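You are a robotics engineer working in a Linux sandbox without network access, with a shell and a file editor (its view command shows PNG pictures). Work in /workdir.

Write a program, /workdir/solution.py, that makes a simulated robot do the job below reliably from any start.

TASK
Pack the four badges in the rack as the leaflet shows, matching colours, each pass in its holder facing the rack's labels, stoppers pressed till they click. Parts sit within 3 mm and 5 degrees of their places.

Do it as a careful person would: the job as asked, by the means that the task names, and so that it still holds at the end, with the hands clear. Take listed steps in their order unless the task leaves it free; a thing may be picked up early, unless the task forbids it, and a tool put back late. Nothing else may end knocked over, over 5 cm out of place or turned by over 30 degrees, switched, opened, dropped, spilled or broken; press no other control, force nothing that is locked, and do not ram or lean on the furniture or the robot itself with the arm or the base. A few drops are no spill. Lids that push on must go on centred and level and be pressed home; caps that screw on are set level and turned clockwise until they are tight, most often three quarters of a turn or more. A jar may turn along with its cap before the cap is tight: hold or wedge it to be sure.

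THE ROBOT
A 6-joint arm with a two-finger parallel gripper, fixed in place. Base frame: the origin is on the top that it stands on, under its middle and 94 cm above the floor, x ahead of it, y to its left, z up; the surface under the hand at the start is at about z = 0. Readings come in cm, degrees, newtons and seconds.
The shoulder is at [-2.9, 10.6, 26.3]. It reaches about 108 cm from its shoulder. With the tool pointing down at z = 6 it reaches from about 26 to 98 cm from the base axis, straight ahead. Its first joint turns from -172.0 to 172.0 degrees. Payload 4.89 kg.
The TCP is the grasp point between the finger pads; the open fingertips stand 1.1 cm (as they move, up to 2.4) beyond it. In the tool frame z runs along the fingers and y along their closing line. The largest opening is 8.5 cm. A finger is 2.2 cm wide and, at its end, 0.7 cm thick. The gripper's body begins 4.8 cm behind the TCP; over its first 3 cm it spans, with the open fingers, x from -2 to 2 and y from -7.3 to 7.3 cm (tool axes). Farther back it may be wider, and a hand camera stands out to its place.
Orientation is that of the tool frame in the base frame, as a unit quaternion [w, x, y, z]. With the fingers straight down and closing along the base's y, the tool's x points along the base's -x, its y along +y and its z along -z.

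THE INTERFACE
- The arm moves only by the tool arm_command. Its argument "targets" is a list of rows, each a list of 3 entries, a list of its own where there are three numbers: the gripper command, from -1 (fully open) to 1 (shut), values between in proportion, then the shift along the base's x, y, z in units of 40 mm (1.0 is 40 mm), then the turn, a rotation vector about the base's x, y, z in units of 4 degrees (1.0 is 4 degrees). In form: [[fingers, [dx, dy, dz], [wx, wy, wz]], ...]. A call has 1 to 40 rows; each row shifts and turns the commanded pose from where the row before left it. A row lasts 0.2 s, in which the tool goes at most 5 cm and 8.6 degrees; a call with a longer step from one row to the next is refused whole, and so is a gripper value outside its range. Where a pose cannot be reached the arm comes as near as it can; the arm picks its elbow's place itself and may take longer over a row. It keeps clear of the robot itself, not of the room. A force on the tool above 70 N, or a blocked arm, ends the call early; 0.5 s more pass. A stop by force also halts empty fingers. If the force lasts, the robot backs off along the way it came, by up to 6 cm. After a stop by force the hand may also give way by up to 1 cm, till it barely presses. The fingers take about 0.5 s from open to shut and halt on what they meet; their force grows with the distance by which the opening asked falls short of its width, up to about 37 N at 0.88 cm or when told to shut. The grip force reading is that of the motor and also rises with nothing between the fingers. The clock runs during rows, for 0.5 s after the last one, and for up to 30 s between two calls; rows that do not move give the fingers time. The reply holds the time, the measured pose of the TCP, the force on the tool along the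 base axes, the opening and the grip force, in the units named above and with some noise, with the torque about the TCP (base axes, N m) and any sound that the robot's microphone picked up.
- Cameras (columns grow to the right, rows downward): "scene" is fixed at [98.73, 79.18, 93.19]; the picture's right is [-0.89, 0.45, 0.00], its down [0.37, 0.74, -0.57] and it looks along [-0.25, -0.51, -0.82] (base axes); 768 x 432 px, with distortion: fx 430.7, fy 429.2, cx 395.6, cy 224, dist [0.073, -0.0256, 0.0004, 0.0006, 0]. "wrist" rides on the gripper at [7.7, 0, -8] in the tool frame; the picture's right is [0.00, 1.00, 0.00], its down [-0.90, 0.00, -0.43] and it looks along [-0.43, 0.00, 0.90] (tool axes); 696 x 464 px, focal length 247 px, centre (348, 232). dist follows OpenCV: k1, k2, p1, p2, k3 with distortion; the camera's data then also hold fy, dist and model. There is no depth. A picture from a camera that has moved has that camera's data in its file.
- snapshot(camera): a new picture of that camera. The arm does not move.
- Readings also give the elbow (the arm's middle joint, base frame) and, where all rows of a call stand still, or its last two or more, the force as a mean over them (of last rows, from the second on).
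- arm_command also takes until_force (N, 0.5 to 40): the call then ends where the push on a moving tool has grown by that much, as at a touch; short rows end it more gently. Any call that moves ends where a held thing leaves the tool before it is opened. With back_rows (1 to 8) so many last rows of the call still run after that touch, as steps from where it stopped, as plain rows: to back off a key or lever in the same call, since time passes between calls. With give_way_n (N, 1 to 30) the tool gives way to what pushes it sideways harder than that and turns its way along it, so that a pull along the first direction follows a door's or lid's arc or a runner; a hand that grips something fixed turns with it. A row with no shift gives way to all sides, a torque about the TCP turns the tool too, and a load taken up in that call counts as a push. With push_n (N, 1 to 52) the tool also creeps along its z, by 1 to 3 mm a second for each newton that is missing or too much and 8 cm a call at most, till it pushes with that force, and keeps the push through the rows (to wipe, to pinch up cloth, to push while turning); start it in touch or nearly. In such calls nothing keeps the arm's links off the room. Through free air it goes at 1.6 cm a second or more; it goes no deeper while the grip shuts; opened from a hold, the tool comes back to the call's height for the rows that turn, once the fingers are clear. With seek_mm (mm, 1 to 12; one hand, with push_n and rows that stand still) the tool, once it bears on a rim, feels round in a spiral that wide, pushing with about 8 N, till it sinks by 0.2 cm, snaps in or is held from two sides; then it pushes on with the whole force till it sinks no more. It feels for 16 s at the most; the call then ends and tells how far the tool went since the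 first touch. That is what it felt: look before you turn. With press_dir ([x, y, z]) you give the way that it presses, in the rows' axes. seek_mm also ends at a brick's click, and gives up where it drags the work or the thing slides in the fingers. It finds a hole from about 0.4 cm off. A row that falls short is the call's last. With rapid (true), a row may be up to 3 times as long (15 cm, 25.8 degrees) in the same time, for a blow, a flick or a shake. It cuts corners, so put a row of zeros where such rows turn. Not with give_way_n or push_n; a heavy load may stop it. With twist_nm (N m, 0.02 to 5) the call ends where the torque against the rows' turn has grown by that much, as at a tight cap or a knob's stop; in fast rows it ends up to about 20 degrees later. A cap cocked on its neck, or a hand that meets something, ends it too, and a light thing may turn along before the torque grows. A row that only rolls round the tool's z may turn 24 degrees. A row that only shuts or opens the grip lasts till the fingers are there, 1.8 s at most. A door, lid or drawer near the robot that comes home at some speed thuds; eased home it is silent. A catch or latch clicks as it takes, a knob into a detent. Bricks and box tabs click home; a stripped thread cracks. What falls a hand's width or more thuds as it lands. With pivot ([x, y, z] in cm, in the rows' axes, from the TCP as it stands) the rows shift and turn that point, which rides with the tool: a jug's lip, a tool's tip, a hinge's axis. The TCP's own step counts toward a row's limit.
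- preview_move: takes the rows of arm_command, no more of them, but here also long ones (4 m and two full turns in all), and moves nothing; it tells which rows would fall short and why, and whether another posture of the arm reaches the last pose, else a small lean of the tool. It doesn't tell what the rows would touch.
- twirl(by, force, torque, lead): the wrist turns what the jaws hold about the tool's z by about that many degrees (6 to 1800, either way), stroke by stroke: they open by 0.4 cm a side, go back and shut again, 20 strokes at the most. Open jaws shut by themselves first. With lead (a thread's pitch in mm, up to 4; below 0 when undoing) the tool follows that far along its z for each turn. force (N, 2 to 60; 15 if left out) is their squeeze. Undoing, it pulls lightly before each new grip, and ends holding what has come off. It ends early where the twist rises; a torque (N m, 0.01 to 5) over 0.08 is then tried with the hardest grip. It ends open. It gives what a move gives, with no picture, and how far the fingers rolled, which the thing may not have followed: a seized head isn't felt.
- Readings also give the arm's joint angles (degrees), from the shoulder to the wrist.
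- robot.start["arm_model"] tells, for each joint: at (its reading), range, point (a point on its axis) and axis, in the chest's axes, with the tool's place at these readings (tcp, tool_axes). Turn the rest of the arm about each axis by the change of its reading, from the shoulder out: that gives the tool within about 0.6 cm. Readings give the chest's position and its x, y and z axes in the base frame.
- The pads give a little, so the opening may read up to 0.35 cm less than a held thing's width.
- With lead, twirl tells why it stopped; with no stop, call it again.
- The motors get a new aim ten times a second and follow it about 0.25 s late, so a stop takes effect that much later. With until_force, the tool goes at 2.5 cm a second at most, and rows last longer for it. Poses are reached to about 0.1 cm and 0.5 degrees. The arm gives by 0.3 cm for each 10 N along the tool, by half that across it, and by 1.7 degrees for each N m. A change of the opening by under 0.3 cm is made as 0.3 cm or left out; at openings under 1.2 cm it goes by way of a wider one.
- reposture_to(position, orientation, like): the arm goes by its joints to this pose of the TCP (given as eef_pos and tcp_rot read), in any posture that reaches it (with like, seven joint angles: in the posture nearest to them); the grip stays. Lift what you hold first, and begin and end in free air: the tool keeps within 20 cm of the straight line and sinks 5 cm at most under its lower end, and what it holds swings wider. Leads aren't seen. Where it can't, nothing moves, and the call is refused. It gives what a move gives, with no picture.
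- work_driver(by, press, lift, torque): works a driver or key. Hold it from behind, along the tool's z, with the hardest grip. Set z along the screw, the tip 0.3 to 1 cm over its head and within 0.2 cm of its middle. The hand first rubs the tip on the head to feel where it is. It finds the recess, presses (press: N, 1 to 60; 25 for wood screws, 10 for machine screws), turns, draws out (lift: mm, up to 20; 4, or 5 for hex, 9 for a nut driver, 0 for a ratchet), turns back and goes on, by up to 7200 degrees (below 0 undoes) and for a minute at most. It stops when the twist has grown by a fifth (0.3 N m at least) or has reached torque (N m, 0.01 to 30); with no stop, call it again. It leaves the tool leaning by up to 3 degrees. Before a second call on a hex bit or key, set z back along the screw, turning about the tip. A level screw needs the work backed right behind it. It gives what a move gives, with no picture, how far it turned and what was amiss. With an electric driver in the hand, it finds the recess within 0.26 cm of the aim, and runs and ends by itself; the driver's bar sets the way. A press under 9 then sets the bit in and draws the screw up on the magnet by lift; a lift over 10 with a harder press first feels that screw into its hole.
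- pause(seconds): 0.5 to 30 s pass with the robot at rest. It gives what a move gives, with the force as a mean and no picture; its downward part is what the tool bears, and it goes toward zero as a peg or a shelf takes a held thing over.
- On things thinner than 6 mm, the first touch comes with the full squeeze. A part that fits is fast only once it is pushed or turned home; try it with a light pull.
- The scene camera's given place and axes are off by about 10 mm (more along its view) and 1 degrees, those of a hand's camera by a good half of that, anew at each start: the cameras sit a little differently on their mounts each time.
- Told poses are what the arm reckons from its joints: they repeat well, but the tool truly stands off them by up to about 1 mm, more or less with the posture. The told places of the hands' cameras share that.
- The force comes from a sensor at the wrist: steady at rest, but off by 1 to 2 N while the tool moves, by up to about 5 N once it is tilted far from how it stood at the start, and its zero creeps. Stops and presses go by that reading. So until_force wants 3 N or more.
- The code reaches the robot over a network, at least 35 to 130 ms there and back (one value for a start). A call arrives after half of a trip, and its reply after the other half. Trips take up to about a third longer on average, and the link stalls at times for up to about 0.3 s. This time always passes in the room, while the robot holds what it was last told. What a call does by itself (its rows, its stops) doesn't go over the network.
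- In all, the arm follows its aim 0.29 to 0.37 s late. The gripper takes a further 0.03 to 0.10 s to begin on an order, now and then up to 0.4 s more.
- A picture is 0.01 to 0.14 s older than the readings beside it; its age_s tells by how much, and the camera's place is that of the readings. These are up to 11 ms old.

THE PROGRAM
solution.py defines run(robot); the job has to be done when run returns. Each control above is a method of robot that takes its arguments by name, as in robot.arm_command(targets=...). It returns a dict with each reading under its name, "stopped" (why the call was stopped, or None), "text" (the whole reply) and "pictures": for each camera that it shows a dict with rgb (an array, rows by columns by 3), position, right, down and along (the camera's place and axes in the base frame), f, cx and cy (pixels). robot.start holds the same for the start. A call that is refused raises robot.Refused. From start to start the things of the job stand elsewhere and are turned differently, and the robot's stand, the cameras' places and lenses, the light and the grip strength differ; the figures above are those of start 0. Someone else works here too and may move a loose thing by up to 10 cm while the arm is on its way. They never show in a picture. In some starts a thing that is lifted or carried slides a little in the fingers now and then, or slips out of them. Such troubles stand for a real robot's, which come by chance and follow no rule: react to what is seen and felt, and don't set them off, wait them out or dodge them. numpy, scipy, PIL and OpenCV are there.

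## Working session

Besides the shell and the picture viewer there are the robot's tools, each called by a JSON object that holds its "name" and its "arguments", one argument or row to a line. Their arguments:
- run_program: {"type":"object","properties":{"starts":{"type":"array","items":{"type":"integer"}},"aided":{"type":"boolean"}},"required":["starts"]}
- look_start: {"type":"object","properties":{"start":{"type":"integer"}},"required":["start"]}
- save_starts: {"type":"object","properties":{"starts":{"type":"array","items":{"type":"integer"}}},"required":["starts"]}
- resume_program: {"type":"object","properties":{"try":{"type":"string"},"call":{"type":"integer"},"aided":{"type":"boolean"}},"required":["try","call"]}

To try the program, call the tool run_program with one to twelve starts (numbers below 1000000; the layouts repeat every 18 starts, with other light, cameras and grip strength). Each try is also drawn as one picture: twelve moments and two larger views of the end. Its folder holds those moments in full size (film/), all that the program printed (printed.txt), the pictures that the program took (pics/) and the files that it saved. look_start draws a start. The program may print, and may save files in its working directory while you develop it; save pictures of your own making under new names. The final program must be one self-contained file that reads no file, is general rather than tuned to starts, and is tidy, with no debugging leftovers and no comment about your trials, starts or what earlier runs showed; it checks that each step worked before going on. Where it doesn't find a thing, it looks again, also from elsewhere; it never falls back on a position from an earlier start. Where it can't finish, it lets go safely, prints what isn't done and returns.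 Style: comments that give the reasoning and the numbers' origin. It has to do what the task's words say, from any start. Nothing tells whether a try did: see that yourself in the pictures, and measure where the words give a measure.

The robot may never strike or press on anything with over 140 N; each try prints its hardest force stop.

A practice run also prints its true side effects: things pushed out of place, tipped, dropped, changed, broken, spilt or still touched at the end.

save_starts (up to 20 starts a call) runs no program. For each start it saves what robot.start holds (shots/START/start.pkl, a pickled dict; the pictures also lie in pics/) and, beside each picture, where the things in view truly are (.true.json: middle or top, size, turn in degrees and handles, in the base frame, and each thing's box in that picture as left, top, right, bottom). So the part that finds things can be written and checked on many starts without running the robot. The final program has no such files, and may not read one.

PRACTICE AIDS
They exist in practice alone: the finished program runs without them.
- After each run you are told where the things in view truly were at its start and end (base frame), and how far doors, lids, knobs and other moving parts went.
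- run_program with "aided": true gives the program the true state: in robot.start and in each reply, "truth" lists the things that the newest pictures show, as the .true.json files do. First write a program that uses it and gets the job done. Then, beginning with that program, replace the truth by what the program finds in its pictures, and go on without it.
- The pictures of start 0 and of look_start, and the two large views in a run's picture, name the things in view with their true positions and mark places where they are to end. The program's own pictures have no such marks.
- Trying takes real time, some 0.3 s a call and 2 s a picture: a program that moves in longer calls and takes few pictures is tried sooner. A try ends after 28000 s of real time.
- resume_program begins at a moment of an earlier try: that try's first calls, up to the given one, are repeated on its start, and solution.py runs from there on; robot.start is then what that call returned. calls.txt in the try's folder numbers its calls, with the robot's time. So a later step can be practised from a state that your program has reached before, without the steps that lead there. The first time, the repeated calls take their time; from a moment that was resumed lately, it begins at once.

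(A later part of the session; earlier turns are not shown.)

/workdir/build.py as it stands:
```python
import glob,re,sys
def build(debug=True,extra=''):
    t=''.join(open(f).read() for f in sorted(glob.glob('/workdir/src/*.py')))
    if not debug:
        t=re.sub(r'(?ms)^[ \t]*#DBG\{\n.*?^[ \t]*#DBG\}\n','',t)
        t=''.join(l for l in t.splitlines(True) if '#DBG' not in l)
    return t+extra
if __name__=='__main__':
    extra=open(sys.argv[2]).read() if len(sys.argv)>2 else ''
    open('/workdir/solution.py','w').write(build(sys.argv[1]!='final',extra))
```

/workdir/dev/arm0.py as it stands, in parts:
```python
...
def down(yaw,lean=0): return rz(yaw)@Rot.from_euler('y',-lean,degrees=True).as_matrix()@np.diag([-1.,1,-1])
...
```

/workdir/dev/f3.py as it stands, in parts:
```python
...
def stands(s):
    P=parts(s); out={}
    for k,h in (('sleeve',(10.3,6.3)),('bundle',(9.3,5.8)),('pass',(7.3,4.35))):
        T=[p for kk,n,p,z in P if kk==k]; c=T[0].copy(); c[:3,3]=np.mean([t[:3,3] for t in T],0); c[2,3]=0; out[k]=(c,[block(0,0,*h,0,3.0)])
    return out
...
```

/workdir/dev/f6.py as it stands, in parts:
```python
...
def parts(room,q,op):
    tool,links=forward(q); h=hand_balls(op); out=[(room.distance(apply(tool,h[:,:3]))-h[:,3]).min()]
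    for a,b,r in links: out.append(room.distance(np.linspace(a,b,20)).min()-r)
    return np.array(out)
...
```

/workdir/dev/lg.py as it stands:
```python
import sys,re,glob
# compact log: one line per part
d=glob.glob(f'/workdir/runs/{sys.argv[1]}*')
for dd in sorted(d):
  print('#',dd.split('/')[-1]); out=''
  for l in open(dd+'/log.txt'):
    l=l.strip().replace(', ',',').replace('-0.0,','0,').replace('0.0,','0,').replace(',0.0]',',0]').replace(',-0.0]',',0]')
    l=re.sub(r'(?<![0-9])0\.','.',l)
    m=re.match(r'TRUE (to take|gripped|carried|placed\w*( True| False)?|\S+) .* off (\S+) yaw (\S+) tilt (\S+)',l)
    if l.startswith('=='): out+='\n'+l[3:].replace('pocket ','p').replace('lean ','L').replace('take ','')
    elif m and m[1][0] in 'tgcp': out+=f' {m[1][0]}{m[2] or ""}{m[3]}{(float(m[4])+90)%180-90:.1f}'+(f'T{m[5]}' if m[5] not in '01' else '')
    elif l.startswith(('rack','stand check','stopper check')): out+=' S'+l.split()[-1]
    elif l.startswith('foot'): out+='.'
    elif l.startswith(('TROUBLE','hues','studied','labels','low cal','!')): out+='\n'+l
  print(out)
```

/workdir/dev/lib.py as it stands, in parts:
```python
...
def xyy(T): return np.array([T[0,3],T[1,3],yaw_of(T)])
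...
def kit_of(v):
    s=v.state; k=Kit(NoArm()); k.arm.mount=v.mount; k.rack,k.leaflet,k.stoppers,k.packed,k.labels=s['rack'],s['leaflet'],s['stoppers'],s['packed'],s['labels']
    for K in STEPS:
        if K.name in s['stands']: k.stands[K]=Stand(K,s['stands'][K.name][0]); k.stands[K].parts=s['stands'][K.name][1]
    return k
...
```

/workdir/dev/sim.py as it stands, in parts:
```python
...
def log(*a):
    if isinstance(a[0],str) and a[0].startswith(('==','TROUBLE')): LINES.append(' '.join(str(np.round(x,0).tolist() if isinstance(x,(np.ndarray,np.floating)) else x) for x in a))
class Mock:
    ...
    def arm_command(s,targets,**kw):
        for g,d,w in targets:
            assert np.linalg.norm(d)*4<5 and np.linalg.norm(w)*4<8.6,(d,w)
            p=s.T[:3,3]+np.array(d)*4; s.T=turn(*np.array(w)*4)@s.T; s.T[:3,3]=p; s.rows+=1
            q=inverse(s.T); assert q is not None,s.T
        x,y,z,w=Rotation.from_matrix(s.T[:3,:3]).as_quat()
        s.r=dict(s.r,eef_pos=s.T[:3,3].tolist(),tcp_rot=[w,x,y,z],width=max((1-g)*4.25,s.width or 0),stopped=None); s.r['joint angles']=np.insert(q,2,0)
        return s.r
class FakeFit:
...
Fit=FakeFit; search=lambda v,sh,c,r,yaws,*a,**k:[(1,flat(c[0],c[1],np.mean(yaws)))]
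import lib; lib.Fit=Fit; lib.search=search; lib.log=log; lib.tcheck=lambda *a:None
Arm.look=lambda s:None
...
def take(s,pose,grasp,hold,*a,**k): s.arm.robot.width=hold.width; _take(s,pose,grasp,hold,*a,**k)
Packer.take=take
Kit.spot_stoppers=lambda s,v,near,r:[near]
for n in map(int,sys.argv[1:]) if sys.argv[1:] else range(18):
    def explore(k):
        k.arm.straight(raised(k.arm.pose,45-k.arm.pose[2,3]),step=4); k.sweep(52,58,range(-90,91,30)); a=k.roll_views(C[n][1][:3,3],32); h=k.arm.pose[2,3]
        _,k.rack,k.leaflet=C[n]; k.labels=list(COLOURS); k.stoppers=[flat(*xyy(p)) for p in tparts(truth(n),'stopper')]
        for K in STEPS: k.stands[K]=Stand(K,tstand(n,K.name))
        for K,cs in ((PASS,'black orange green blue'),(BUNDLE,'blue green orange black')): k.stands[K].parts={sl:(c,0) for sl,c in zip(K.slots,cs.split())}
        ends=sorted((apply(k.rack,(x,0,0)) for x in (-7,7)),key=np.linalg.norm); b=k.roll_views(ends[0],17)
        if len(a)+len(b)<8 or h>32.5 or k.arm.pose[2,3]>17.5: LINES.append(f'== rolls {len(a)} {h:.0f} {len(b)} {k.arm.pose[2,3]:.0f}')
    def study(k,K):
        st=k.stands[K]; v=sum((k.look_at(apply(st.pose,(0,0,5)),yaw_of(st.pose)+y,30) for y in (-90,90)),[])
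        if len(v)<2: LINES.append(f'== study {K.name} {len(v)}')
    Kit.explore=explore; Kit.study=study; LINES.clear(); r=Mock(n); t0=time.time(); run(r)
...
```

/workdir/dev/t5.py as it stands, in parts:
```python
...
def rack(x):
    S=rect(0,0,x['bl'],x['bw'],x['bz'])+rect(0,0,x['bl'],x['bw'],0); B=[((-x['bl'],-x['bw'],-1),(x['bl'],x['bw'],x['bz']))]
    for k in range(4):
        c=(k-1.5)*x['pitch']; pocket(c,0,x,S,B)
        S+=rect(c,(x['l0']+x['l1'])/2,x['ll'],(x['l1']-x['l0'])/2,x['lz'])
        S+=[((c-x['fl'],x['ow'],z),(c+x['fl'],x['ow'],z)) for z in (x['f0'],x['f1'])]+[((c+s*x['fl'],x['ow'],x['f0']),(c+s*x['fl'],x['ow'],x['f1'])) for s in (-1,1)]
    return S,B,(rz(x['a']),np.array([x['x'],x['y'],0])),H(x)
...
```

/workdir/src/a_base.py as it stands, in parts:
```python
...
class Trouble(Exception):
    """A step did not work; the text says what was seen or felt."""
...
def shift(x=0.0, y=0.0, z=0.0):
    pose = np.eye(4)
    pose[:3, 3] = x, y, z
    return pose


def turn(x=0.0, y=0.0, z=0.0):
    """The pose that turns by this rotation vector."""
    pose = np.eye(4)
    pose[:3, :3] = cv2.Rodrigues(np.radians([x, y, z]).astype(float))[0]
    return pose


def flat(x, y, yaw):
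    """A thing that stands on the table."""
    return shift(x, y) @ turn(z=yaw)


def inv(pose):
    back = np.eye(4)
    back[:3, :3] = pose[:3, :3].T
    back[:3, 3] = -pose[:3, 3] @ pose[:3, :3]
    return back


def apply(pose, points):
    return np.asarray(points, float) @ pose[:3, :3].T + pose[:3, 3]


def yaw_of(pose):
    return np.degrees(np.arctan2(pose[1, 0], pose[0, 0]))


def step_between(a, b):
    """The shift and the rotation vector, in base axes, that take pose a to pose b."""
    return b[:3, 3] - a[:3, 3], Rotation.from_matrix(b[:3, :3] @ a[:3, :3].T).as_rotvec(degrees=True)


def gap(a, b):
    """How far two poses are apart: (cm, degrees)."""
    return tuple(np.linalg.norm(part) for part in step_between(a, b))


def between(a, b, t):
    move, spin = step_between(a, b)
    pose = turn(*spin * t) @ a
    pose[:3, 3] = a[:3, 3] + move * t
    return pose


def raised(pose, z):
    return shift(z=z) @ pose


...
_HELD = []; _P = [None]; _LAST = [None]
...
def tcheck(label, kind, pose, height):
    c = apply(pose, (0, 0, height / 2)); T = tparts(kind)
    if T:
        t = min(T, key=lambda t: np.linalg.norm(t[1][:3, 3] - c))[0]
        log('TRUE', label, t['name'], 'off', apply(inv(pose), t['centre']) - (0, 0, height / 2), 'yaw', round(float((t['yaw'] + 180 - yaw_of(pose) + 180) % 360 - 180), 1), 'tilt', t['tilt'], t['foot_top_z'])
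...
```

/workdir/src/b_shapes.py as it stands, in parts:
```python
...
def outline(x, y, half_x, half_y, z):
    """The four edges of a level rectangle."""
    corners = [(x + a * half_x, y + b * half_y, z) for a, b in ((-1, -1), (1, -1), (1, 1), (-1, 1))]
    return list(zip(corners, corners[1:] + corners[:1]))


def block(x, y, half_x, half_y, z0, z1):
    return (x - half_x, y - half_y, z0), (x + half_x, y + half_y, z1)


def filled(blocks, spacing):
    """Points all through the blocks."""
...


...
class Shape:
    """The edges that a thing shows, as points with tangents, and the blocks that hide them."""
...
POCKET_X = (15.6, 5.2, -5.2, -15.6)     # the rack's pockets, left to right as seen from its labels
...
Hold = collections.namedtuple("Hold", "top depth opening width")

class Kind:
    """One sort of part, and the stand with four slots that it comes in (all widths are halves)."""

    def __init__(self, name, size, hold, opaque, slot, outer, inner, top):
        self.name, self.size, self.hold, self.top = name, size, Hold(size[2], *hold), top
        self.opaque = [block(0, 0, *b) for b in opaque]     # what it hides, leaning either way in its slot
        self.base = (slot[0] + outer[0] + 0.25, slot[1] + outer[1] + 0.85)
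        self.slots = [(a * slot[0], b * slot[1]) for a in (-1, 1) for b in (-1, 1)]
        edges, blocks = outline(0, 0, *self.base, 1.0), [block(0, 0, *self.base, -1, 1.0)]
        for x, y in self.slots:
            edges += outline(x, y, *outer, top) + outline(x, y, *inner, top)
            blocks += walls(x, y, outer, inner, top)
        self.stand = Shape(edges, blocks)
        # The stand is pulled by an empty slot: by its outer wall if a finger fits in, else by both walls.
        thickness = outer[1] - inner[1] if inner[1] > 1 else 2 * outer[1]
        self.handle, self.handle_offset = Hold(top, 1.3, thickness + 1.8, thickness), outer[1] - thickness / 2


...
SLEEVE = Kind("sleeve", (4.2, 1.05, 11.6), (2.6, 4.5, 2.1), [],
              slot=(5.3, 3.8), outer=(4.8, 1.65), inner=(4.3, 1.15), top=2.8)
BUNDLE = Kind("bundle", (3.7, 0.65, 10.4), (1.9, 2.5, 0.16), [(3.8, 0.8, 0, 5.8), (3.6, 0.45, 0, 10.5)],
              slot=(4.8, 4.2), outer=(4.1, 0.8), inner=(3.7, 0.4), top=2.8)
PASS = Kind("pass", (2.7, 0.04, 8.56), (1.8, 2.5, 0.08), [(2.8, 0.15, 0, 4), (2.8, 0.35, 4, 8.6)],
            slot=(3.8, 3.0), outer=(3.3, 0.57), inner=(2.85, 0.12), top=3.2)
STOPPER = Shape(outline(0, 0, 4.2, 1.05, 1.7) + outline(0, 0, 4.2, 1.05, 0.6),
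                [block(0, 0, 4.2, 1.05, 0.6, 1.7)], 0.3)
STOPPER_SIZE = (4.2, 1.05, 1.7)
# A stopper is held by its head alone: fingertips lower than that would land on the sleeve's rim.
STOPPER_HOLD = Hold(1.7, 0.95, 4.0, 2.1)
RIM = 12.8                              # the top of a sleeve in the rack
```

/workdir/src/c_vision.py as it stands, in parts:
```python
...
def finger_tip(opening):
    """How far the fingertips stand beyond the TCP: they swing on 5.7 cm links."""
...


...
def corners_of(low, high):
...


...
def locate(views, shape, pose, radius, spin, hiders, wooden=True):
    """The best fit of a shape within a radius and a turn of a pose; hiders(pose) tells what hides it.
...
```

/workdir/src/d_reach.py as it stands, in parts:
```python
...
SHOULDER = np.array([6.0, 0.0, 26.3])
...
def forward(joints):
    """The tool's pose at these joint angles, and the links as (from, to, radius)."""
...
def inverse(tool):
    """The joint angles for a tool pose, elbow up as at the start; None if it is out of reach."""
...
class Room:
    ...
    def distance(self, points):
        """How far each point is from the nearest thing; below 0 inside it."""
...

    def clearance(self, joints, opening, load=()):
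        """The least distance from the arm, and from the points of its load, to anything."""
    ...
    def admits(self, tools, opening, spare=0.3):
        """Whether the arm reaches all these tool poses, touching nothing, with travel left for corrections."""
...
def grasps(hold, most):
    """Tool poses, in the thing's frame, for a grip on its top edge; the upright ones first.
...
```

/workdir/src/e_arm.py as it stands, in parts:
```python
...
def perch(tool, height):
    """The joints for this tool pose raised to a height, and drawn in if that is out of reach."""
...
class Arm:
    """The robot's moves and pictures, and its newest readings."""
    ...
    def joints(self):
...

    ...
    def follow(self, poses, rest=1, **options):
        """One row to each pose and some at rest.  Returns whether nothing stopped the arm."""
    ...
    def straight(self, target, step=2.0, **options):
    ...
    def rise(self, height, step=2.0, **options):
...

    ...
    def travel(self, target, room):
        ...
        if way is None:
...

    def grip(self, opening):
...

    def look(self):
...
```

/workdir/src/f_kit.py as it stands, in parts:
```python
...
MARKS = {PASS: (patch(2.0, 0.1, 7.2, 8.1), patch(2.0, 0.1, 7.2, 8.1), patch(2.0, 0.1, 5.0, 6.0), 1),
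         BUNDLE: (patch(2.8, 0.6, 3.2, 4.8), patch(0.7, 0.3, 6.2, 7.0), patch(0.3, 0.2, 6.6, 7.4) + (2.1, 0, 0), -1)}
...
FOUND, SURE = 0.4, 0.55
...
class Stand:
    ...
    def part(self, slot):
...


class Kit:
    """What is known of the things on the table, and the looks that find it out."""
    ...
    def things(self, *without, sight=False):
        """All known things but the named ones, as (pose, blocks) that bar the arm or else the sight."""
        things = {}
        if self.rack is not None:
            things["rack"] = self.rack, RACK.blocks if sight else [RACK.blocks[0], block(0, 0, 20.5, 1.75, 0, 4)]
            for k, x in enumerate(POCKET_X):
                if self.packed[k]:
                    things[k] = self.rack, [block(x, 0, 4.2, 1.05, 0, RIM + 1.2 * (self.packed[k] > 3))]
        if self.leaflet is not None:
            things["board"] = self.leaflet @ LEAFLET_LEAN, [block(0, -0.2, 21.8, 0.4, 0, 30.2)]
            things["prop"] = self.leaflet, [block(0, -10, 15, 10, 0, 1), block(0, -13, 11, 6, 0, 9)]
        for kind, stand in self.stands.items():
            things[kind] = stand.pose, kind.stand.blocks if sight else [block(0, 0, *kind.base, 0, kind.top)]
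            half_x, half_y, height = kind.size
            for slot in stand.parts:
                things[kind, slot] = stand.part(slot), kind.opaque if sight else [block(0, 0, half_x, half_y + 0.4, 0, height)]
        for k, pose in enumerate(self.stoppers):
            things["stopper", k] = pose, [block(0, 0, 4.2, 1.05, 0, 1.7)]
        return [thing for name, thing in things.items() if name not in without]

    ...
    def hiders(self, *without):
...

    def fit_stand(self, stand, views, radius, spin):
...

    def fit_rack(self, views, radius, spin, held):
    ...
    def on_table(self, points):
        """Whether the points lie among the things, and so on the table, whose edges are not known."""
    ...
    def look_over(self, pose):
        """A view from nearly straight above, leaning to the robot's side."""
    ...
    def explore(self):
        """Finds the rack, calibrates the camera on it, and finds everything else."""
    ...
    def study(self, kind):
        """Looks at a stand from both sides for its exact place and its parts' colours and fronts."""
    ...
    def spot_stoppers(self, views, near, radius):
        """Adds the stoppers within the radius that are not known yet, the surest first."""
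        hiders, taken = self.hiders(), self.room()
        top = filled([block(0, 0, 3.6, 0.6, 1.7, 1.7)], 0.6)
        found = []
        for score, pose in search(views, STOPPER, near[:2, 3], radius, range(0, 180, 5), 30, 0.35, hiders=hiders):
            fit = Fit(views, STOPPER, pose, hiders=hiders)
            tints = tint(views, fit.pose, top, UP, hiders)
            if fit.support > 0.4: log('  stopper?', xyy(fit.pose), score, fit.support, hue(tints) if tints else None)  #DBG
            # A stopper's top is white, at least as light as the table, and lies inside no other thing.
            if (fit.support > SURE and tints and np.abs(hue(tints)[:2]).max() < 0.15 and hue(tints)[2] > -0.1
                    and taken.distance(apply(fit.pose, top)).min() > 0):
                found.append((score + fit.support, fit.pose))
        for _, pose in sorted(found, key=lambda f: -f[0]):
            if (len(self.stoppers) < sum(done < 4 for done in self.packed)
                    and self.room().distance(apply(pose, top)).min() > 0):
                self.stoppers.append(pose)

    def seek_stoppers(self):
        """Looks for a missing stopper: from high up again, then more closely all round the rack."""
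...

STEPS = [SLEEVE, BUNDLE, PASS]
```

```bash
cd /workdir; python - <<'E'
p='src/b_shapes.py'; t=open(p).read()
t=t.replace('''class Kind:
    """One sort of part, and the stand with four slots that it comes in (all widths are halves)."""

    def __init__(self, name, size, hold, opaque, slot, outer, inner, top):
        self.name, self.size, self.hold, self.top = name, size, Hold(size[2], *hold), top
''','''class Kind:
    """One sort of part: its half width, half thickness and height, and how it is gripped."""

    def __init__(self, name, size, hold):
        self.name, self.size, self.hold = name, size, Hold(size[2], *hold)
        self.body = block(0, 0, *size[:2], 0, size[2])


class Slotted(Kind):
    """A sort of part that comes upright in a stand with four slots (all widths are halves)."""

    def __init__(self, name, size, hold, opaque, slot, outer, inner, top):
        super().__init__(name, size, hold)
        self.top = top
''')
for n in ('SLEEVE','BUNDLE','PASS'): t=t.replace(n+' = Kind(',n+' = Slotted(')
t=t.replace("\n              slot=(5.3","\n                 slot=(5.3").replace("\n              slot=(4.8","\n                 slot=(4.8").replace("\n            slot=(3.8","\n               slot=(3.8")
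old=t[t.index("STOPPER = Shape("):t.index("RIM = 12.8")]
t=t.replace(old,'''# A stopper is held by its head alone: fingertips lower than that would land on the sleeve's rim.
STOPPER = Kind("stopper", (4.2, 1.05, 1.7), (0.95, 4.0, 2.1))
STOPPER_HEAD = Shape(outline(0, 0, 4.2, 1.05, 1.7) + outline(0, 0, 4.2, 1.05, 0.6),
                     [block(0, 0, 4.2, 1.05, 0.6, 1.7)], 0.3)
STEPS = [SLEEVE, BUNDLE, PASS, STOPPER]
''')
open(p,'w').write(t)
p='src/f_kit.py'; t=open(p).read()
t=t.replace("views, STOPPER,","views, STOPPER_HEAD,").replace("\n\nSTEPS = [SLEEVE, BUNDLE, PASS]\n","").replace("pose, [block(0, 0, 4.2, 1.05, 0, 1.7)]","pose, [STOPPER.body]")
open(p,'w').write(t)
E
tail -5 src/f_kit.py
cat > src/g_pack.py <<'E'


# -------------------------------------------------------------------------------- packing

CARRY = 26.5                            # a part's top over its pocket: the tallest clears the sleeves, the camera sees the rack
NEAR, FAR = (1.5, 3), (12, 20)          # cm and degrees to search: for a thing left alone, and one that was moved
# Where to try, in cm along and across the pocket, as long as a part lands on a rim.
FEEL = [(0, 0), (0, 0), (0.3, 0), (-0.3, 0), (0, 0.2), (0, -0.2), (0.6, 0), (-0.6, 0), (1.0, 0), (-1.0, 0)]


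class Packer:
    def __init__(self, robot):
        self.arm = Arm(robot)
        self.kit = Kit(self.arm)
        self.grasp = None               # the tool's pose in the frame of the thing that it holds
        self.origin = None              # where that thing was taken from

    def pocket(self, k, turned):
        return self.kit.rack @ shift(POCKET_X[k]) @ turn(z=turned)

    def plan(self, kind, pose, name, pockets, most):
        """(grasp, pocket, turn) with the least lean that serves both to take a part and to put it in."""
        room, hold = self.kit.room(name), kind.hold
        heights = (1.2 if kind is SLEEVE else RIM + hold.depth - hold.top, CARRY - hold.top)
        for pair in itertools.batched(grasps(hold, most), 2):
            options = []
            for grasp in pair:
                if room.admits([raised(pose @ grasp, z) for z in (0, 2, 4, max(hold.top + 2, 6))], hold.opening):
                    roll = inverse(pose @ grasp)[5]
                    for k, turned in itertools.product(pockets, (0,) if kind in MARKS else (0, 180)):
                        tools = [self.pocket(k, turned) @ shift(z=z) @ grasp for z in heights]
                        if self.kit.room(name, k).admits(tools, hold.opening):
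                            # The far pockets come first, since the arm would have to lean over the near ones.
                            way = abs(self.arm.joints[5] - roll) + abs(roll - inverse(tools[0])[5])
                            options.append((-gap(tools[0], shift(*SHOULDER))[0] // 3, way, (grasp, k, turned)))
            if options:
                return min(options, key=lambda option: option[:2])[2]
        return None

    def hover(self, pose, grasp, hold):
        """Brings the open hand just over a grasp and takes a picture there."""
        _TAG[0] = 'hover'  #DBG
        self.arm.grip(hold.opening)
        self.arm.travel(raised(pose @ grasp, hold.depth + 3), self.kit.room())
        return self.arm.look()

    def take(self, pose, grasp, hold, slack=0.12):
        """Goes down on a thing and grips it; gives it up again if the width isn't right."""
        arm, tool = self.arm, pose @ grasp
        arm.straight(raised(tool, hold.depth + 2.5))
        arrived = arm.straight(tool, step=0.3, until_force=5)
        if arrived:
            arm.grip(0)
        if not arrived or abs(arm.opening - hold.width) > min(slack, hold.width * 0.6):
            felt = f"the grip read {arm.opening} cm" if arrived else "the fingers landed on something"
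            self.let_go(hold)
            raise Trouble(felt)
        # The pads line the thing up between them; in their plane it stays as it stood.
        move, spin = step_between(np.eye(4), inv(tool) @ arm.pose)
        self.grasp, arm.held = grasp @ shift(move[0], 0, move[2]) @ turn(y=spin[1]), arm.opening
        self.origin = pose

    def lift(self, kind):
        arm = self.arm
        _TAG[0] = 'gripped ' + kind.name; self.arm.look(); _HELD[:] = kind.name, self.grasp, kind.size[2]; tcheck('gripped', kind.name, self.arm.pose @ inv(self.grasp), kind.size[2])  #DBG
        arm.load = apply(inv(self.grasp), filled([kind.body], 2.5))
        if not arm.rise(max(kind.size[2] + 2, 6), step=1.5):
            raise Trouble(f"stopped while lifting: {arm.reply['stopped']}")

    def let_go(self, hold):
        _HELD[:] = []  #DBG
        self.arm.grip(hold.opening if hold.width > 1 else 1.6)
        self.arm.rise(hold.depth + 3)

    def bring(self, kind, k, turned):
        """Carries the held part over its pocket, and measures the pocket's place from there."""
        arm, kit = self.arm, self.kit
        half_x, half_y, height = kind.size
        _TAG[0] = 'over pocket'  #DBG
        for _ in range(4):
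            arm.travel(self.pocket(k, turned) @ shift(z=CARRY - height) @ self.grasp, kit.room())
            views = [arm.look()]
            tcheck('carried', kind.name, arm.pose @ inv(self.grasp), height)  #DBG
            held = [(arm.pose @ inv(self.grasp), [block(0, 0, half_x, half_y + 0.2, -0.5, height)])]
            fit = max((kit.fit_rack(views, *reach, held) for reach in (NEAR, FAR)), key=lambda fit: fit.support)
            log('rack', xyy(inv(kit.rack) @ fit.pose), fit.support)  #DBG
            if fit.support < FOUND:     # it may have been moved out of sight
                arm.travel(forward(perch(arm.pose, 45))[0], kit.room())
                kit.rack = kit.fit_rack([arm.look()], *FAR, []).pose
                continue
            moved, kit.rack = gap(kit.rack, fit.pose)[0] > NEAR[0], fit.pose
            if not moved:
                return self.pocket(k, turned)
        raise Trouble("the rack is not where it was")

    def put(self, place, x, y, z, step=1.5, **options):
        """Moves the held part's foot to this spot in the place's frame; returns the height it got to."""
        self.arm.straight(place @ shift(x, y, z) @ self.grasp, step, **options)
        log('   foot', (x, y, z), apply(inv(place) @ self.arm.pose @ inv(self.grasp), (0, 0, 0)))  #DBG
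        return (self.arm.pose @ inv(self.grasp))[2, 3]

    def enter(self, place, y, rim, depth, firm=4):
        """Lowers the held part past a rim, feeling round if it lands on it; returns the x that worked."""
        for attempt, (dx, dy) in enumerate(FEEL):
            self.put(place, dx, y + dy, rim + 2.0)
            foot = self.put(place, dx, y + dy, rim - depth, 0.15, until_force=4)
            if rim - depth + 0.15 <= foot < rim - 0.15:     # in the rim's chamfer, which will centre it
                foot = self.put(place, dx, y + dy, rim - depth - 0.3, 0.15, until_force=firm)
            if foot < rim - depth + 0.15:
                return dx
            self.arm.rise(1.2)
            if attempt == 0:
                self.gauge(place, rim)
        raise Trouble("the part would not go in")

    def gauge(self, place, rim):
        """Sets the held part down on the rim's front wall, to feel how far it has slid in the fingers."""
        self.put(place, 0, 0.9, rim + 2.0)
        foot = self.put(place, 0, 0.9, rim - 0.4, 0.15, until_force=4)
        log('! gauge', foot - rim)  #DBG
        if foot > rim + 0.1:
            self.grasp = raised(self.grasp, foot - rim)
        self.arm.rise(1.0)

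    def insert_sleeve(self, place):
        x = self.enter(place, 0, 4.0, 1.0, firm=15)
        if self.put(place, x / 2, 0, 0.6, 0.2, until_force=12) > 3.0:
            raise Trouble("the sleeve stuck above its pocket's floor")

    def insert_bundle(self, place):
        # The gripped plate lies 0.1 behind the bundle's middle.
        x = self.enter(place, -0.1, RIM, 1.0)
        foot = RIM + 0.25 + BUNDLE.hold.depth - BUNDLE.hold.top
        if self.put(place, x, -0.1, foot, 0.4, until_force=5) > foot + 0.3:
            raise Trouble("the bundle stuck in its sleeve")

    def insert_pass(self, place):
        """The holder's slot is 0.18 wide and the holder has 0.25 of play, so the slot can't be aimed
        at.  The pass goes down in front of the holder's plate, backs up to it and follows it in."""
        self.enter(place, 0.45, RIM, 2.0)
        for x in (0, 0.25, -0.25, 0.5, -0.5, 0.8, -0.8):
            self.put(place, x, 0.3, 10.6, 0.5)
            self.put(place, x, -0.18, 10.6, 0.2)
            if self.put(place, x, -0.18, 8.6, 0.12, until_force=3.5) < 8.8:
                break
            self.put(place, x, -0.18, 10.6, 0.5)
        else:
            raise Trouble("the pass did not find its holder's slot")
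        foot = RIM + 0.25 + PASS.hold.depth - PASS.hold.top
        self.put(place, x, 0.05, 8.3, 0.2, until_force=3.5)
        if self.put(place, x, 0.05, foot, 0.25, until_force=3.5) > foot + 0.3:
            raise Trouble("the pass stuck in its holder")

    def insert_stopper(self, place):
        """Returns whether it clicked; that takes about 20 N."""
        self.enter(place, 0, RIM, 0.35, firm=10)
        self.arm.rise(-2.0, 0.12, until_force=28)
        return bool(self.arm.reply.get("heard"))

    def press(self, opening, height, force):
        """Lowers the empty fingertips to a height, or until they press with a force; returns how low they got."""
        def tips():
            return apply(arm.pose, [(x, 0, finger_tip(opening)) for x in (-1.1, 1.1)])[:, 2].min()

        arm = self.arm
        arm.grip(opening)
        start = arm.aim
        arm.rise(height - tips(), 0.25, until_force=force)
        reached = tips()
        log('   pressed', reached, arm.reply.get('heard'))  #DBG
        arm.straight(start)
        return reached

    def install(self, kind, k, turned):
        """Puts the held part in at pocket k, lets go of it, and feels that it has gone all the way down."""
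        insert = (self.insert_sleeve, self.insert_bundle, self.insert_pass, self.insert_stopper)[STEPS.index(kind)]
        for tries_left in (2, 1, 0):
            place = self.bring(kind, k, turned)
            try:
                clicked = insert(place)
                break
            except Trouble as trouble:
                log('! insert', trouble)  #DBG
                if self.arm.held:
                    self.arm.rise(CARRY - kind.size[2] - (self.arm.pose @ inv(self.grasp))[2, 3], step=1)
                if not (self.arm.held and tries_left):
                    raise
        self.let_go(kind.hold)
        self.kit.packed[k] += 1
        if kind is STOPPER:
            excess = 0 if clicked else self.press(0, RIM - 0.5, 30) - RIM - 1.1
        else:                           # half open, the fingertips bear on a sleeve's walls; shut, they fit between
            excess = (self.press(1.2, RIM - 0.6, 12) if kind is SLEEVE else self.press(0, RIM - 0.5, 6)) - RIM
        _TAG[0] = 'placed ' + kind.name; self.arm.look(); tcheck(f'placed {bool(clicked)}', kind.name, place @ shift(z={SLEEVE: 1.2, BUNDLE: 1.5, PASS: 1.9, STOPPER: 12.2}[kind]), kind.size[2])  #DBG
        if excess > 0.3:
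            raise Trouble(f"a {kind.name} stands {excess:.1f} cm too high")

    def pack_from(self, kind):
        """Takes one more part from its stand to the rack."""
        kit, stand = self.kit, self.kit.stands[kind]
        if not stand.studied:
            kit.study(kind)
        open_pockets = [k for k in range(4) if kit.packed[k] == STEPS.index(kind)]

        def plan(slot, most):
            pockets = [k for k in open_pockets if stand.parts[slot][0] in (None, kit.labels[k])]
            return self.plan(kind, stand.part(slot), (kind, slot), pockets, most)

        slots = sorted(stand.parts, key=lambda slot: gap(stand.part(slot), shift(*SHOULDER))[0])
        slot, chosen = next(((slot, found) for slot in slots if (found := plan(slot, 30))), (None, None))
        if not chosen:
            if len(slots) < 4 and any(self.pull_nearer(stand, lambda: all(plan(slot, most) for slot in slots[::-1]))
                                      for most in (20, 30)):
                return
            slot, chosen = next(((slot, found) for slot in slots if (found := plan(slot, 55))), (None, None))
        if not chosen:
            raise Trouble(f"no {kind.name} is within reach")
        grasp, k, turned = chosen
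        log('== take', kind.name, slot, stand.parts[slot], 'pocket', k, 'lean', np.degrees(np.arccos(-grasp[2, 2])))  #DBG
        self.check_stand(stand, self.hover(stand.part(slot), grasp, kind.hold))
        tcheck('to take', kind.name, stand.part(slot), kind.size[2])  #DBG
        self.take(stand.part(slot), grasp, kind.hold)
        self.lift(kind)                 # a part that slips out here falls back into its slot
        del stand.parts[slot]
        self.install(kind, k, turned)

    def check_stand(self, stand, view):
        """Corrects the stand's place by a view from just above it, where it has to be about as expected."""
        fit = max((self.kit.fit_stand(stand, [view], *reach) for reach in (NEAR, FAR)), key=lambda fit: fit.support)
        log('stand check', xyy(inv(stand.pose) @ fit.pose), fit.support)  #DBG
        if fit.support < SURE or gap(stand.pose, fit.pose)[0] > NEAR[0]:
            stand.studied = False
            raise Trouble(f"the stand of the {stand.kind.name}s is not where it was")
        stand.pose = fit.pose

    def pull_nearer(self, stand, good):
        """Slides a stand the shortest free way to where good() holds.  Returns whether it did."""
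        start = stand.pose
        inward = np.degrees(np.arctan2(*(SHOULDER - start[:3, 3])[1::-1]))
        moves = itertools.product(range(2, 19, 2), range(-60, 61, 20), range(-75, 76, 15))
        for length, bearing, spin in sorted(moves, key=lambda m: m[0] + abs(m[1]) / 60 + abs(m[2]) / 8):
            goal = shift(*apply(turn(z=inward + bearing), (length, 0, 0))) @ start @ turn(z=spin)
            if self.slides_freely(stand, goal):
                stand.pose = goal
                fine = good()
                stand.pose = start
                if fine and self.slide(stand, goal):
                    stand.home = start if stand.home is None else stand.home
                    return True
        return False

    def slides_freely(self, stand, goal):
        kind = stand.kind
        room = self.kit.room(kind, *((kind, slot) for slot in stand.parts))
        rim = filled([block(0, 0, *kind.base, 1.5, 1.5)], 1.5)
        gaps = [room.distance(apply(between(stand.pose, goal, t), rim)).min() for t in np.linspace(0, 1, 9)]
        return min(gaps) > min(1.0, gaps[0] - 0.1) and self.kit.on_table(apply(goal, corners_of(*block(0, 0, 3, 3, 0, 0))))

    def slide(self, stand, goal):
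        """Slides a stand by an empty slot's wall.  Returns False if there is no such grip."""
        kind, start = stand.kind, stand.pose
        rooms = []
        for stand.pose in (goal, between(start, goal, 0.5), start):
            rooms.append((stand.pose, self.kit.room(kind)))
        for grasp, (x, y) in itertools.product(grasps(kind.handle, 50), set(kind.slots) - set(stand.parts)):
            grasp = shift(x, y + np.sign(y) * kind.handle_offset) @ grasp
            if (all(room.admits([pose @ grasp, raised(pose @ grasp, 4.5)], kind.handle.opening) for pose, room in rooms)
                    and abs(inverse(start @ grasp)[5] - inverse(goal @ grasp)[5]) < 120):
                break
        else:
            return False
        log('== slide', kind.name, xyy(inv(start) @ goal), (x, y), 'lean', np.degrees(np.arccos(-grasp[2, 2])))  #DBG
        self.check_stand(stand, self.hover(start, grasp, kind.handle))
        self.take(stand.pose, grasp, kind.handle, slack=0.3)
        rows = 1 + int(max(np.divide(gap(stand.pose, goal), (0.5, 2))))
        self.arm.follow([between(stand.pose, goal, (k + 1) / rows) @ self.grasp for k in range(rows)], until_force=12)
        reached = self.arm.pose @ inv(self.grasp)
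        stand.pose = flat(*reached[:2, 3], yaw_of(reached))
        log('! slid', xyy(inv(goal) @ reached), self.arm.reply['stopped'] and 'stopped')  #DBG
        self.arm.grip(kind.handle.opening)
        self.let_go(kind.handle)
        return True

    def pack_stopper(self):
        kit = self.kit
        pockets = [k for k in range(4) if kit.packed[k] == 3]
        if not kit.stoppers:
            kit.seek_stoppers()
        plans = ((n, self.plan(STOPPER, pose, (STOPPER, n), pockets, 25)) for n, pose in enumerate(kit.stoppers))
        n, chosen = next((plan for plan in plans if plan[1]), (0, None))
        if not chosen:
            return self.fetch_stopper(n)
        grasp, k, turned = chosen
        log('== take stopper', xyy(kit.stoppers[n]), 'pocket', k, 'lean', np.degrees(np.arccos(-grasp[2, 2])))  #DBG
        self.take_stopper(n, grasp, STOPPER.hold, 0.12)
        self.install(STOPPER, k, turned)

    def take_stopper(self, n, grasp, hold, slack):
        kit = self.kit
        view = self.hover(kit.stoppers[n], grasp, hold)
        pose = kit.stoppers.pop(n)
        fit = locate([view], STOPPER_HEAD, pose, 1.5, 10, lambda _: kit.hiders(), wooden=False)
        log('stopper check', xyy(inv(pose) @ fit.pose), fit.support)  #DBG
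        try:
            if fit.support < SURE:
                raise Trouble("a stopper is not where it was")
            tcheck('to take', 'stopper', fit.pose, 1.7)  #DBG
            self.take(fit.pose, grasp, hold, slack)
            self.lift(STOPPER)
        except Trouble:
            if not self.arm.held:
                kit.spot_stoppers(kit.look_over(pose), pose, 14)
            raise

    def far_grasp(self, n):
        """The best of all grips on a stopper, skew and off-centre ones too: (merit, grasp, hold)."""
        pose, room, best = self.kit.stoppers[n], self.kit.room((STOPPER, n)), (-1.2, None, None)
        for x, skew in itertools.product((0, -2, 2, -3.5, 3.5), (0, -15, 15, -30, 30)):
            hold = STOPPER.hold._replace(opening=4.0 + abs(skew) / 13)
            for grasp in grasps(hold, 55):
                grasp = shift(x) @ turn(z=skew) @ grasp
                if room.admits([pose @ grasp, raised(pose @ grasp, 6)], hold.opening, best[0]):
                    merit = min(room.clearance(inverse(pose @ grasp), hold.opening), 0.75)
                    merit -= abs(skew) / 400 + abs(x) / 40 + (1 + grasp[2, 2]) / 3
                    best = max(best, (merit, grasp, hold), key=lambda b: b[0])
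        return best

    def fetch_stopper(self, n):
        """Takes a stopper that lies far off or hemmed in by any grip, and lays it where a good one fits."""
        kit, pose, room = self.kit, self.kit.stoppers[n], self.kit.room((STOPPER, n))
        _, grasp, hold = self.far_grasp(n)
        if grasp is None:
            raise Trouble("a stopper lies out of reach")
        spots = [apply(kit.rack, (x, y, 0)) for x in range(-40, 41, 4) for y in range(-40, 21, 4)]
        for spot, yaw in itertools.product(sorted(spots, key=lambda s: np.linalg.norm(s - pose[:3, 3])), range(0, 360, 45)):
            goal = flat(*spot[:2], yaw_of(pose) + yaw)
            around = apply(goal, filled([block(0, 0, 6, 4, 3, 3)], 2))
            if (room.distance(around).min() > 2.9 and kit.on_table(around)
                    and room.admits([goal @ grasp, raised(goal @ grasp, 6)], hold.opening, 0.5)
                    and room.admits([raised(goal, z) @ next(grasps(STOPPER.hold, 0)) for z in (1.5, 12)], 8.5, 1.5)):
                break
        else:
            raise Trouble("there is no free place to lay a stopper")
        log('== fetch stopper', xyy(pose), 'to', xyy(goal), xyy(grasp), 'lean', np.degrees(np.arccos(-grasp[2, 2])), _)  #DBG
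        self.take_stopper(n, grasp, hold, 1.2)
        self.arm.travel(raised(goal @ self.grasp, 5), kit.room())
        self.put(goal, 0, 0, -0.2, 0.3, until_force=4)
        self.let_go(hold)
        kit.spot_stoppers(kit.look_over(goal), goal, 8)

    def advance(self):
        kit = self.kit
        kind = STEPS[min(kit.packed)]
        away = [s for s in kit.stands.values() if s.home is not None and not s.parts]
        if away:
            if not away[0].studied:
                kit.study(away[0].kind)
            self.slide(away[0], away[0].home)
            away[0].home = None
        elif kind is STOPPER:
            self.pack_stopper()
        else:
            self.pack_from(kind)

    def run(self):
        self.kit.explore()
        setbacks = collections.Counter()
        while min(self.kit.packed) < 4:
            try:
                self.advance()
            except Trouble as trouble:
                setbacks[sum(self.kit.packed)] += 1
                _HELD[:] = []; log('! setback', trouble); _TAG[0] = 'setback'; self.arm.look(); log('! truth', [(t['name'][:12], t['centre'], t['tilt']) for t in _TRUTH[0] or [] if t['tilt'] > 4])  #DBG
                if max(setbacks.values()) > 4 or self.arm.held:
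                    raise


def run(robot):
    packer = Packer(robot)
    _P[0] = packer  #DBG
    try:
        packer.run()
    except Trouble as trouble:
        log('TROUBLE', trouble)  #DBG
        _TAG[0] = 'trouble'; packer.arm.look(); log('! truth', [(t['name'][:12], t['centre'], t['tilt']) for t in _TRUTH[0] or [] if t['tilt'] > 4])  #DBG
        print("Not done:", trouble)
    log('cpu', time.process_time())  #DBG
E
sed -i 's/things\["stopper", k\]/things[STOPPER, k]/' src/f_kit.py
python - <<'E'
p='/workdir/dev/sim.py'; t=open(p).read()
t=t.replace("import lib; lib.Fit=Fit;","import lib; lib.locate=lambda v,sh,pose,*a,**k:FakeFit(v,sh,pose); lib.in_hand=lambda a:None; lib.Fit=Fit;")
t=t.replace("Kit.spot_stoppers=lambda s,v,near,r:[near]","Kit.spot_stoppers=lambda s,v,near,r:s.stoppers.append(near)")
t=t.replace("for K in STEPS: k.stands","for K in STEPS[:3]: k.stands").replace("        if len(v)<2: LINES","        st.studied=True\n        if len(v)<2: LINES")
t=t.replace("Packer.take=take","Packer.take=take\n_lg=Packer.let_go\ndef let_go(s,h): s.arm.robot.width=0; _lg(s,h)\nPacker.let_go=let_go").replace("('==','TROUBLE')","('==','TROUBLE','! setback')").replace("stopped=None)","stopped=None,heard='snap')")
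open(p,'w').write(t)
p='/workdir/dev/lib.py'; t=open(p).read(); t=t.replace("for K in STEPS:","for K in STEPS[:3]:"); open(p,'w').write(t)
E
cd dev; time python sim.py 0 3 7 14 2>&1 | cut -c1-900
```

```text
            if not self.stoppers:
                spot = self.rack @ shift(x, y)
                self.spot_stoppers(self.look_over(spot), spot, 24)
        if not self.stoppers:
            raise Trouble("a stopper was not found")
0|2368|2s|B (-4.8,4.2) ('green',0) p3 L20|stopper [70,19,-149] p3 L5
3|2489|3s|fetch stopper [83,-67,1] to [63,-36,91] [-5,1,-30] L40 -1
7|2629|4s|S (-5.3,3.8) (None,0) p2 L15|slide S [-1,-2,15] (-5.3,-3.8) L0|S (5.3,3.8) (None,0) p3 L20|slide S [1,2,-15] (-5.3,-3.8) L0|B (4.8,4.2) ('black',0) p1 L10|B (-4.8,4.2) ('green',0) p3 L25|fetch stopper [98,42,-130] to [77,26,-40] [3,-0,165] L25 1
14|2484|3s|fetch stopper [102,20,-11] to [67,22,124] [-5,-1,30] L35 0
real	0m12.001s
user	0m11.840s
sys	0m0.213s
```

```bash
cd /workdir; python build.py dbg; python -c "import solution"
```

```text
(no output)
```

{"name": "run_program", "arguments": {
  "starts": [7],
  "aided": true
}}

```text
start 7: the program ran to its end; ended at 489 s after 238 calls; force stops 0; side effects: pack bundle green is still touched; picture: runs/023_start7/film.png
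truly, at the start (base frame, cm): clear badge sleeve middle [100.0, 10.1, 6.8], turned 121.0 degrees; orange lanyard bundle middle [52.5, 66.6, 6.2], turned 130.0 degrees; visitor pass middle [47.7, 46.7, 5.3], turned 149.0 degrees; clear badge sleeve middle [94.5, 19.2, 6.8], turned 121.0 degrees; black lanyard bundle middle [59.0, 71.9, 6.2], turned 130.0 degrees; staff pass middle [44.6, 41.5, 5.3], turned 149.0 degrees; clear badge sleeve middle [93.5, 6.2, 6.8], turned 121.0 degrees; blue lanyard bundle middle [46.4, 74.0, 6.2], turned 130.0 degrees; contractor pass middle [54.2, 42.8, 5.3], turned 149.0 degrees; clear badge sleeve middle [88.0, 15.3, 6.8], turned 121.0 degrees; green lanyard bundle middle [52.8, 79.3, 6.2], turned 130.0 degrees; press pass middle [51.3, 37.9, 5.3], turned 149.0 degrees; sleeve stopper middle [67.7, 22.2, 0.9], turned 81.0 degrees; sleeve stopper middle [63.7, 31.2, 0.9], turned -84.0 degrees; sleeve stopper middle [78.9, 22.5, 0.9], turned -120.0 degrees; sleeve stopper middle [98.4, 42.3, 0.9], turned 50.0 degrees
truly, at the end (base frame, cm): clear badge sleeve middle [63.3, 57.1, 7.0], turned 135.0 degrees; orange lanyard bundle middle [85.6, 34.9, 6.7], turned 135.0 degrees; visitor pass middle [47.7, 46.7, 5.3], turned 149.0 degrees; clear badge sleeve middle [70.6, 49.7, 7.0], turned 135.0 degrees; black lanyard bundle middle [78.2, 42.1, 6.7], turned 136.0 degrees; staff pass middle [44.6, 41.5, 5.3], turned 149.0 degrees; clear badge sleeve middle [78.0, 42.3, 7.0], turned 136.0 degrees; blue lanyard bundle middle [70.9, 49.6, 6.7], turned 135.0 degrees; contractor pass middle [54.2, 42.8, 5.3], turned 149.0 degrees; clear badge sleeve middle [85.4, 35.0, 7.0], turned 135.0 degrees; green lanyard bundle middle [63.4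, 57.0, 21.3], turned 136.0 degrees; press pass middle [51.3, 37.9, 5.3], turned 149.0 degrees; sleeve stopper middle [63.7, 31.2, 0.9], turned -84.0 degrees; sleeve stopper middle [78.9, 22.5, 0.9], turned -120.0 degrees; sleeve stopper middle [98.4, 42.3, 0.9], turned 50.0 degrees; badge packing rack middle [74.3, 46.0, 2.0], turned 135.0 degrees
Not done: the rack is not where it was
```

```bash
cd /workdir; python dev/lg.py 023 | cut -c1-300; tail -32 runs/023_start7/log.txt | grep -v "lag" | cut -c1-200
```

```text
# 023_start7

labels [.13,1.6] [[.75,-1.56,-1.2],[.2,-.49,-1.89],[-.44,.45,-1.0],[-.6,-.8,-1.21]]
low calibration [74.27,46.11,-44.88] .84 [7.26,-.1,-7.19]
studied sleeve [93.98,12.78,121.1] .79
sleeve (5.3,3.8) (None,0) p0 L.0 S.84 t[-.08,.07,0]-0.4 g[-.09,.08,0]-0.2 c[-.18,.07,0]-0.1 S.81....
! gauge .01............. p False[.48,0,0]-0.1
sleeve (-5.3,3.8) (None,0) p1 L.0 S.84 t[-.05,.02,0]-0.2 g[-.05,.06,0]-0.1 c[-.08,.09,0]0.0 S.8... p False[-.07,-.03,0]-0.1
sleeve (5.3,-3.8) (None,0) p2 L15.0 S.94 t[-.04,.08,0]-0.1 g[-.04,.07,0]0.0 c[-.06,.04,-.02]0.2 S.8... p False[-.02,-.02,0]0.0
slide sleeve [.78,1.84,15.0] (-5.3,3.8) L.0 S.87
! slid [-.01,-.04,-.11] None
sleeve (-5.3,-3.8) (None,0) p3 L20.0 S.84 t[-.08,.08,0]0.2 g[-.08,.08,0]0.0 c[-.16,-.01,.02]0.0 S.6700000166893005... p False[-.11,-.01,0]-0.1
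slide sleeve [-1.14,-1.52,-14.78] (-5.3,3.8) L.0 S.9
! slid [.09,.03,.28] None
studied bundle [52.57,72.97,129.77] .87
hues [[.08,-.05,-1.61],[.47,-.29,-.74],[-.43,-.4,-1.34],[-.19,.34,-.85]] votes [-2.0,-2.65,-2.0,-2.31]
bundle (-4.8,4.2) ('orange',180) p0 L.0 S.98 t[.08,.07,0]0.1 g[.08,.13,0]0.3 c[.07,.08,.03]0.0 S.72... p False[.35,.07,0]-0.1
bundle (4.8,4.2) ('blue',180) p2 L.0 S.69 t[.17,.7,0]-0.4 g[.2,.23,0]-0.3 c[.18,.1,.02]0.0 S.78... p False[.33,.1,0]-0.1
bundle (-4.8,-4.2) ('black',180) p1 L5.0 S.84 t[.12,.11,0]-0.6 g[.12,.14,0]-0.5 c[.07,.15,.01]-0.2 S.72... p False[.44,-.03,0]0.9
bundle (4.8,-4.2) ('green',180) p3 L25.0 S.85 t[.17,.13,0]-0.4 g[.17,.12,0]-0.5 c[.18,.16,-.02]-0.1 S.19 c[.12,.11,.01]0.3 S.33000001311302185 c[.16,.13,.06]-0.3 S.2 c[.11,.18,-.04]-0.1 S.43
! setback the rack is not where it was
! truth []
TROUBLE the rack is not where it was
! truth []
rack [-2.69, -11.69, 15.07] 0.19
  cmd 7  475.2 [62.17, 54.68, 44.97] F [0.2, 0.1, 1.9] [-0.1, -0.04, 0.02] w 0.15 22.1  
look 52 over pocket [62.2, 54.64, 44.98]
  cmd 7  477.7 [63.88, 56.26, 27.24] F [-0.6, 0.2, 2.2] [-0.13, -0.16, 0.0] w 0.15 21.6  
look 53 over pocket [63.91, 56.25, 27.24]
TRUE carried green lanyard bundle off [0.12, 0.11, 0.01] yaw 0.3 tilt 0 [16.1, 26.5]
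rack [0.35, -1.17, -0.3] 0.33000001311302185
  cmd 7  480.4 [62.15, 54.57, 45.01] F [-0.2, 0.3, 1.7] [-0.11, -0.09, 0.03] w 0.15 22.4  
look 54 over pocket [62.17, 54.53, 45.02]
  cmd 7  482.9 [63.83, 56.29, 27.19] F [-0.1, 0.3, 1.9] [-0.12, -0.1, 0.04] w 0.15 22.0  
look 55 over pocket [63.86, 56.22, 27.23]
TRUE carried green lanyard bundle off [0.16, 0.13, 0.06] yaw -0.3 tilt 0 [16.1, 26.5]
rack [-2.72, -11.54, 15.26] 0.2
  cmd 7  485.6 [62.08, 54.55, 45.04] F [0.1, 0.6, 2.0] [-0.14, -0.05, 0.04] w 0.15 22.3  
look 56 over pocket [62.12, 54.51, 45.04]
  cmd 7  488.1 [63.93, 56.23, 27.29] F [-0.2, -0.5, 1.9] [-0.02, -0.09, 0.0] w 0.15 21.8  
look 57 over pocket [63.97, 56.17, 27.3]
TRUE carried green lanyard bundle off [0.11, 0.18, -0.04] yaw -0.1 tilt 0 [16.1, 26.5]
rack [-4.2, 0.08, -0.51] 0.43
! setback the rack is not where it was
look 58 setback [63.97, 56.17, 27.31]
! truth []
TROUBLE the rack is not where it was
look 59 trouble [63.97, 56.17, 27.31]
! truth []
cpu 31.827961728
```

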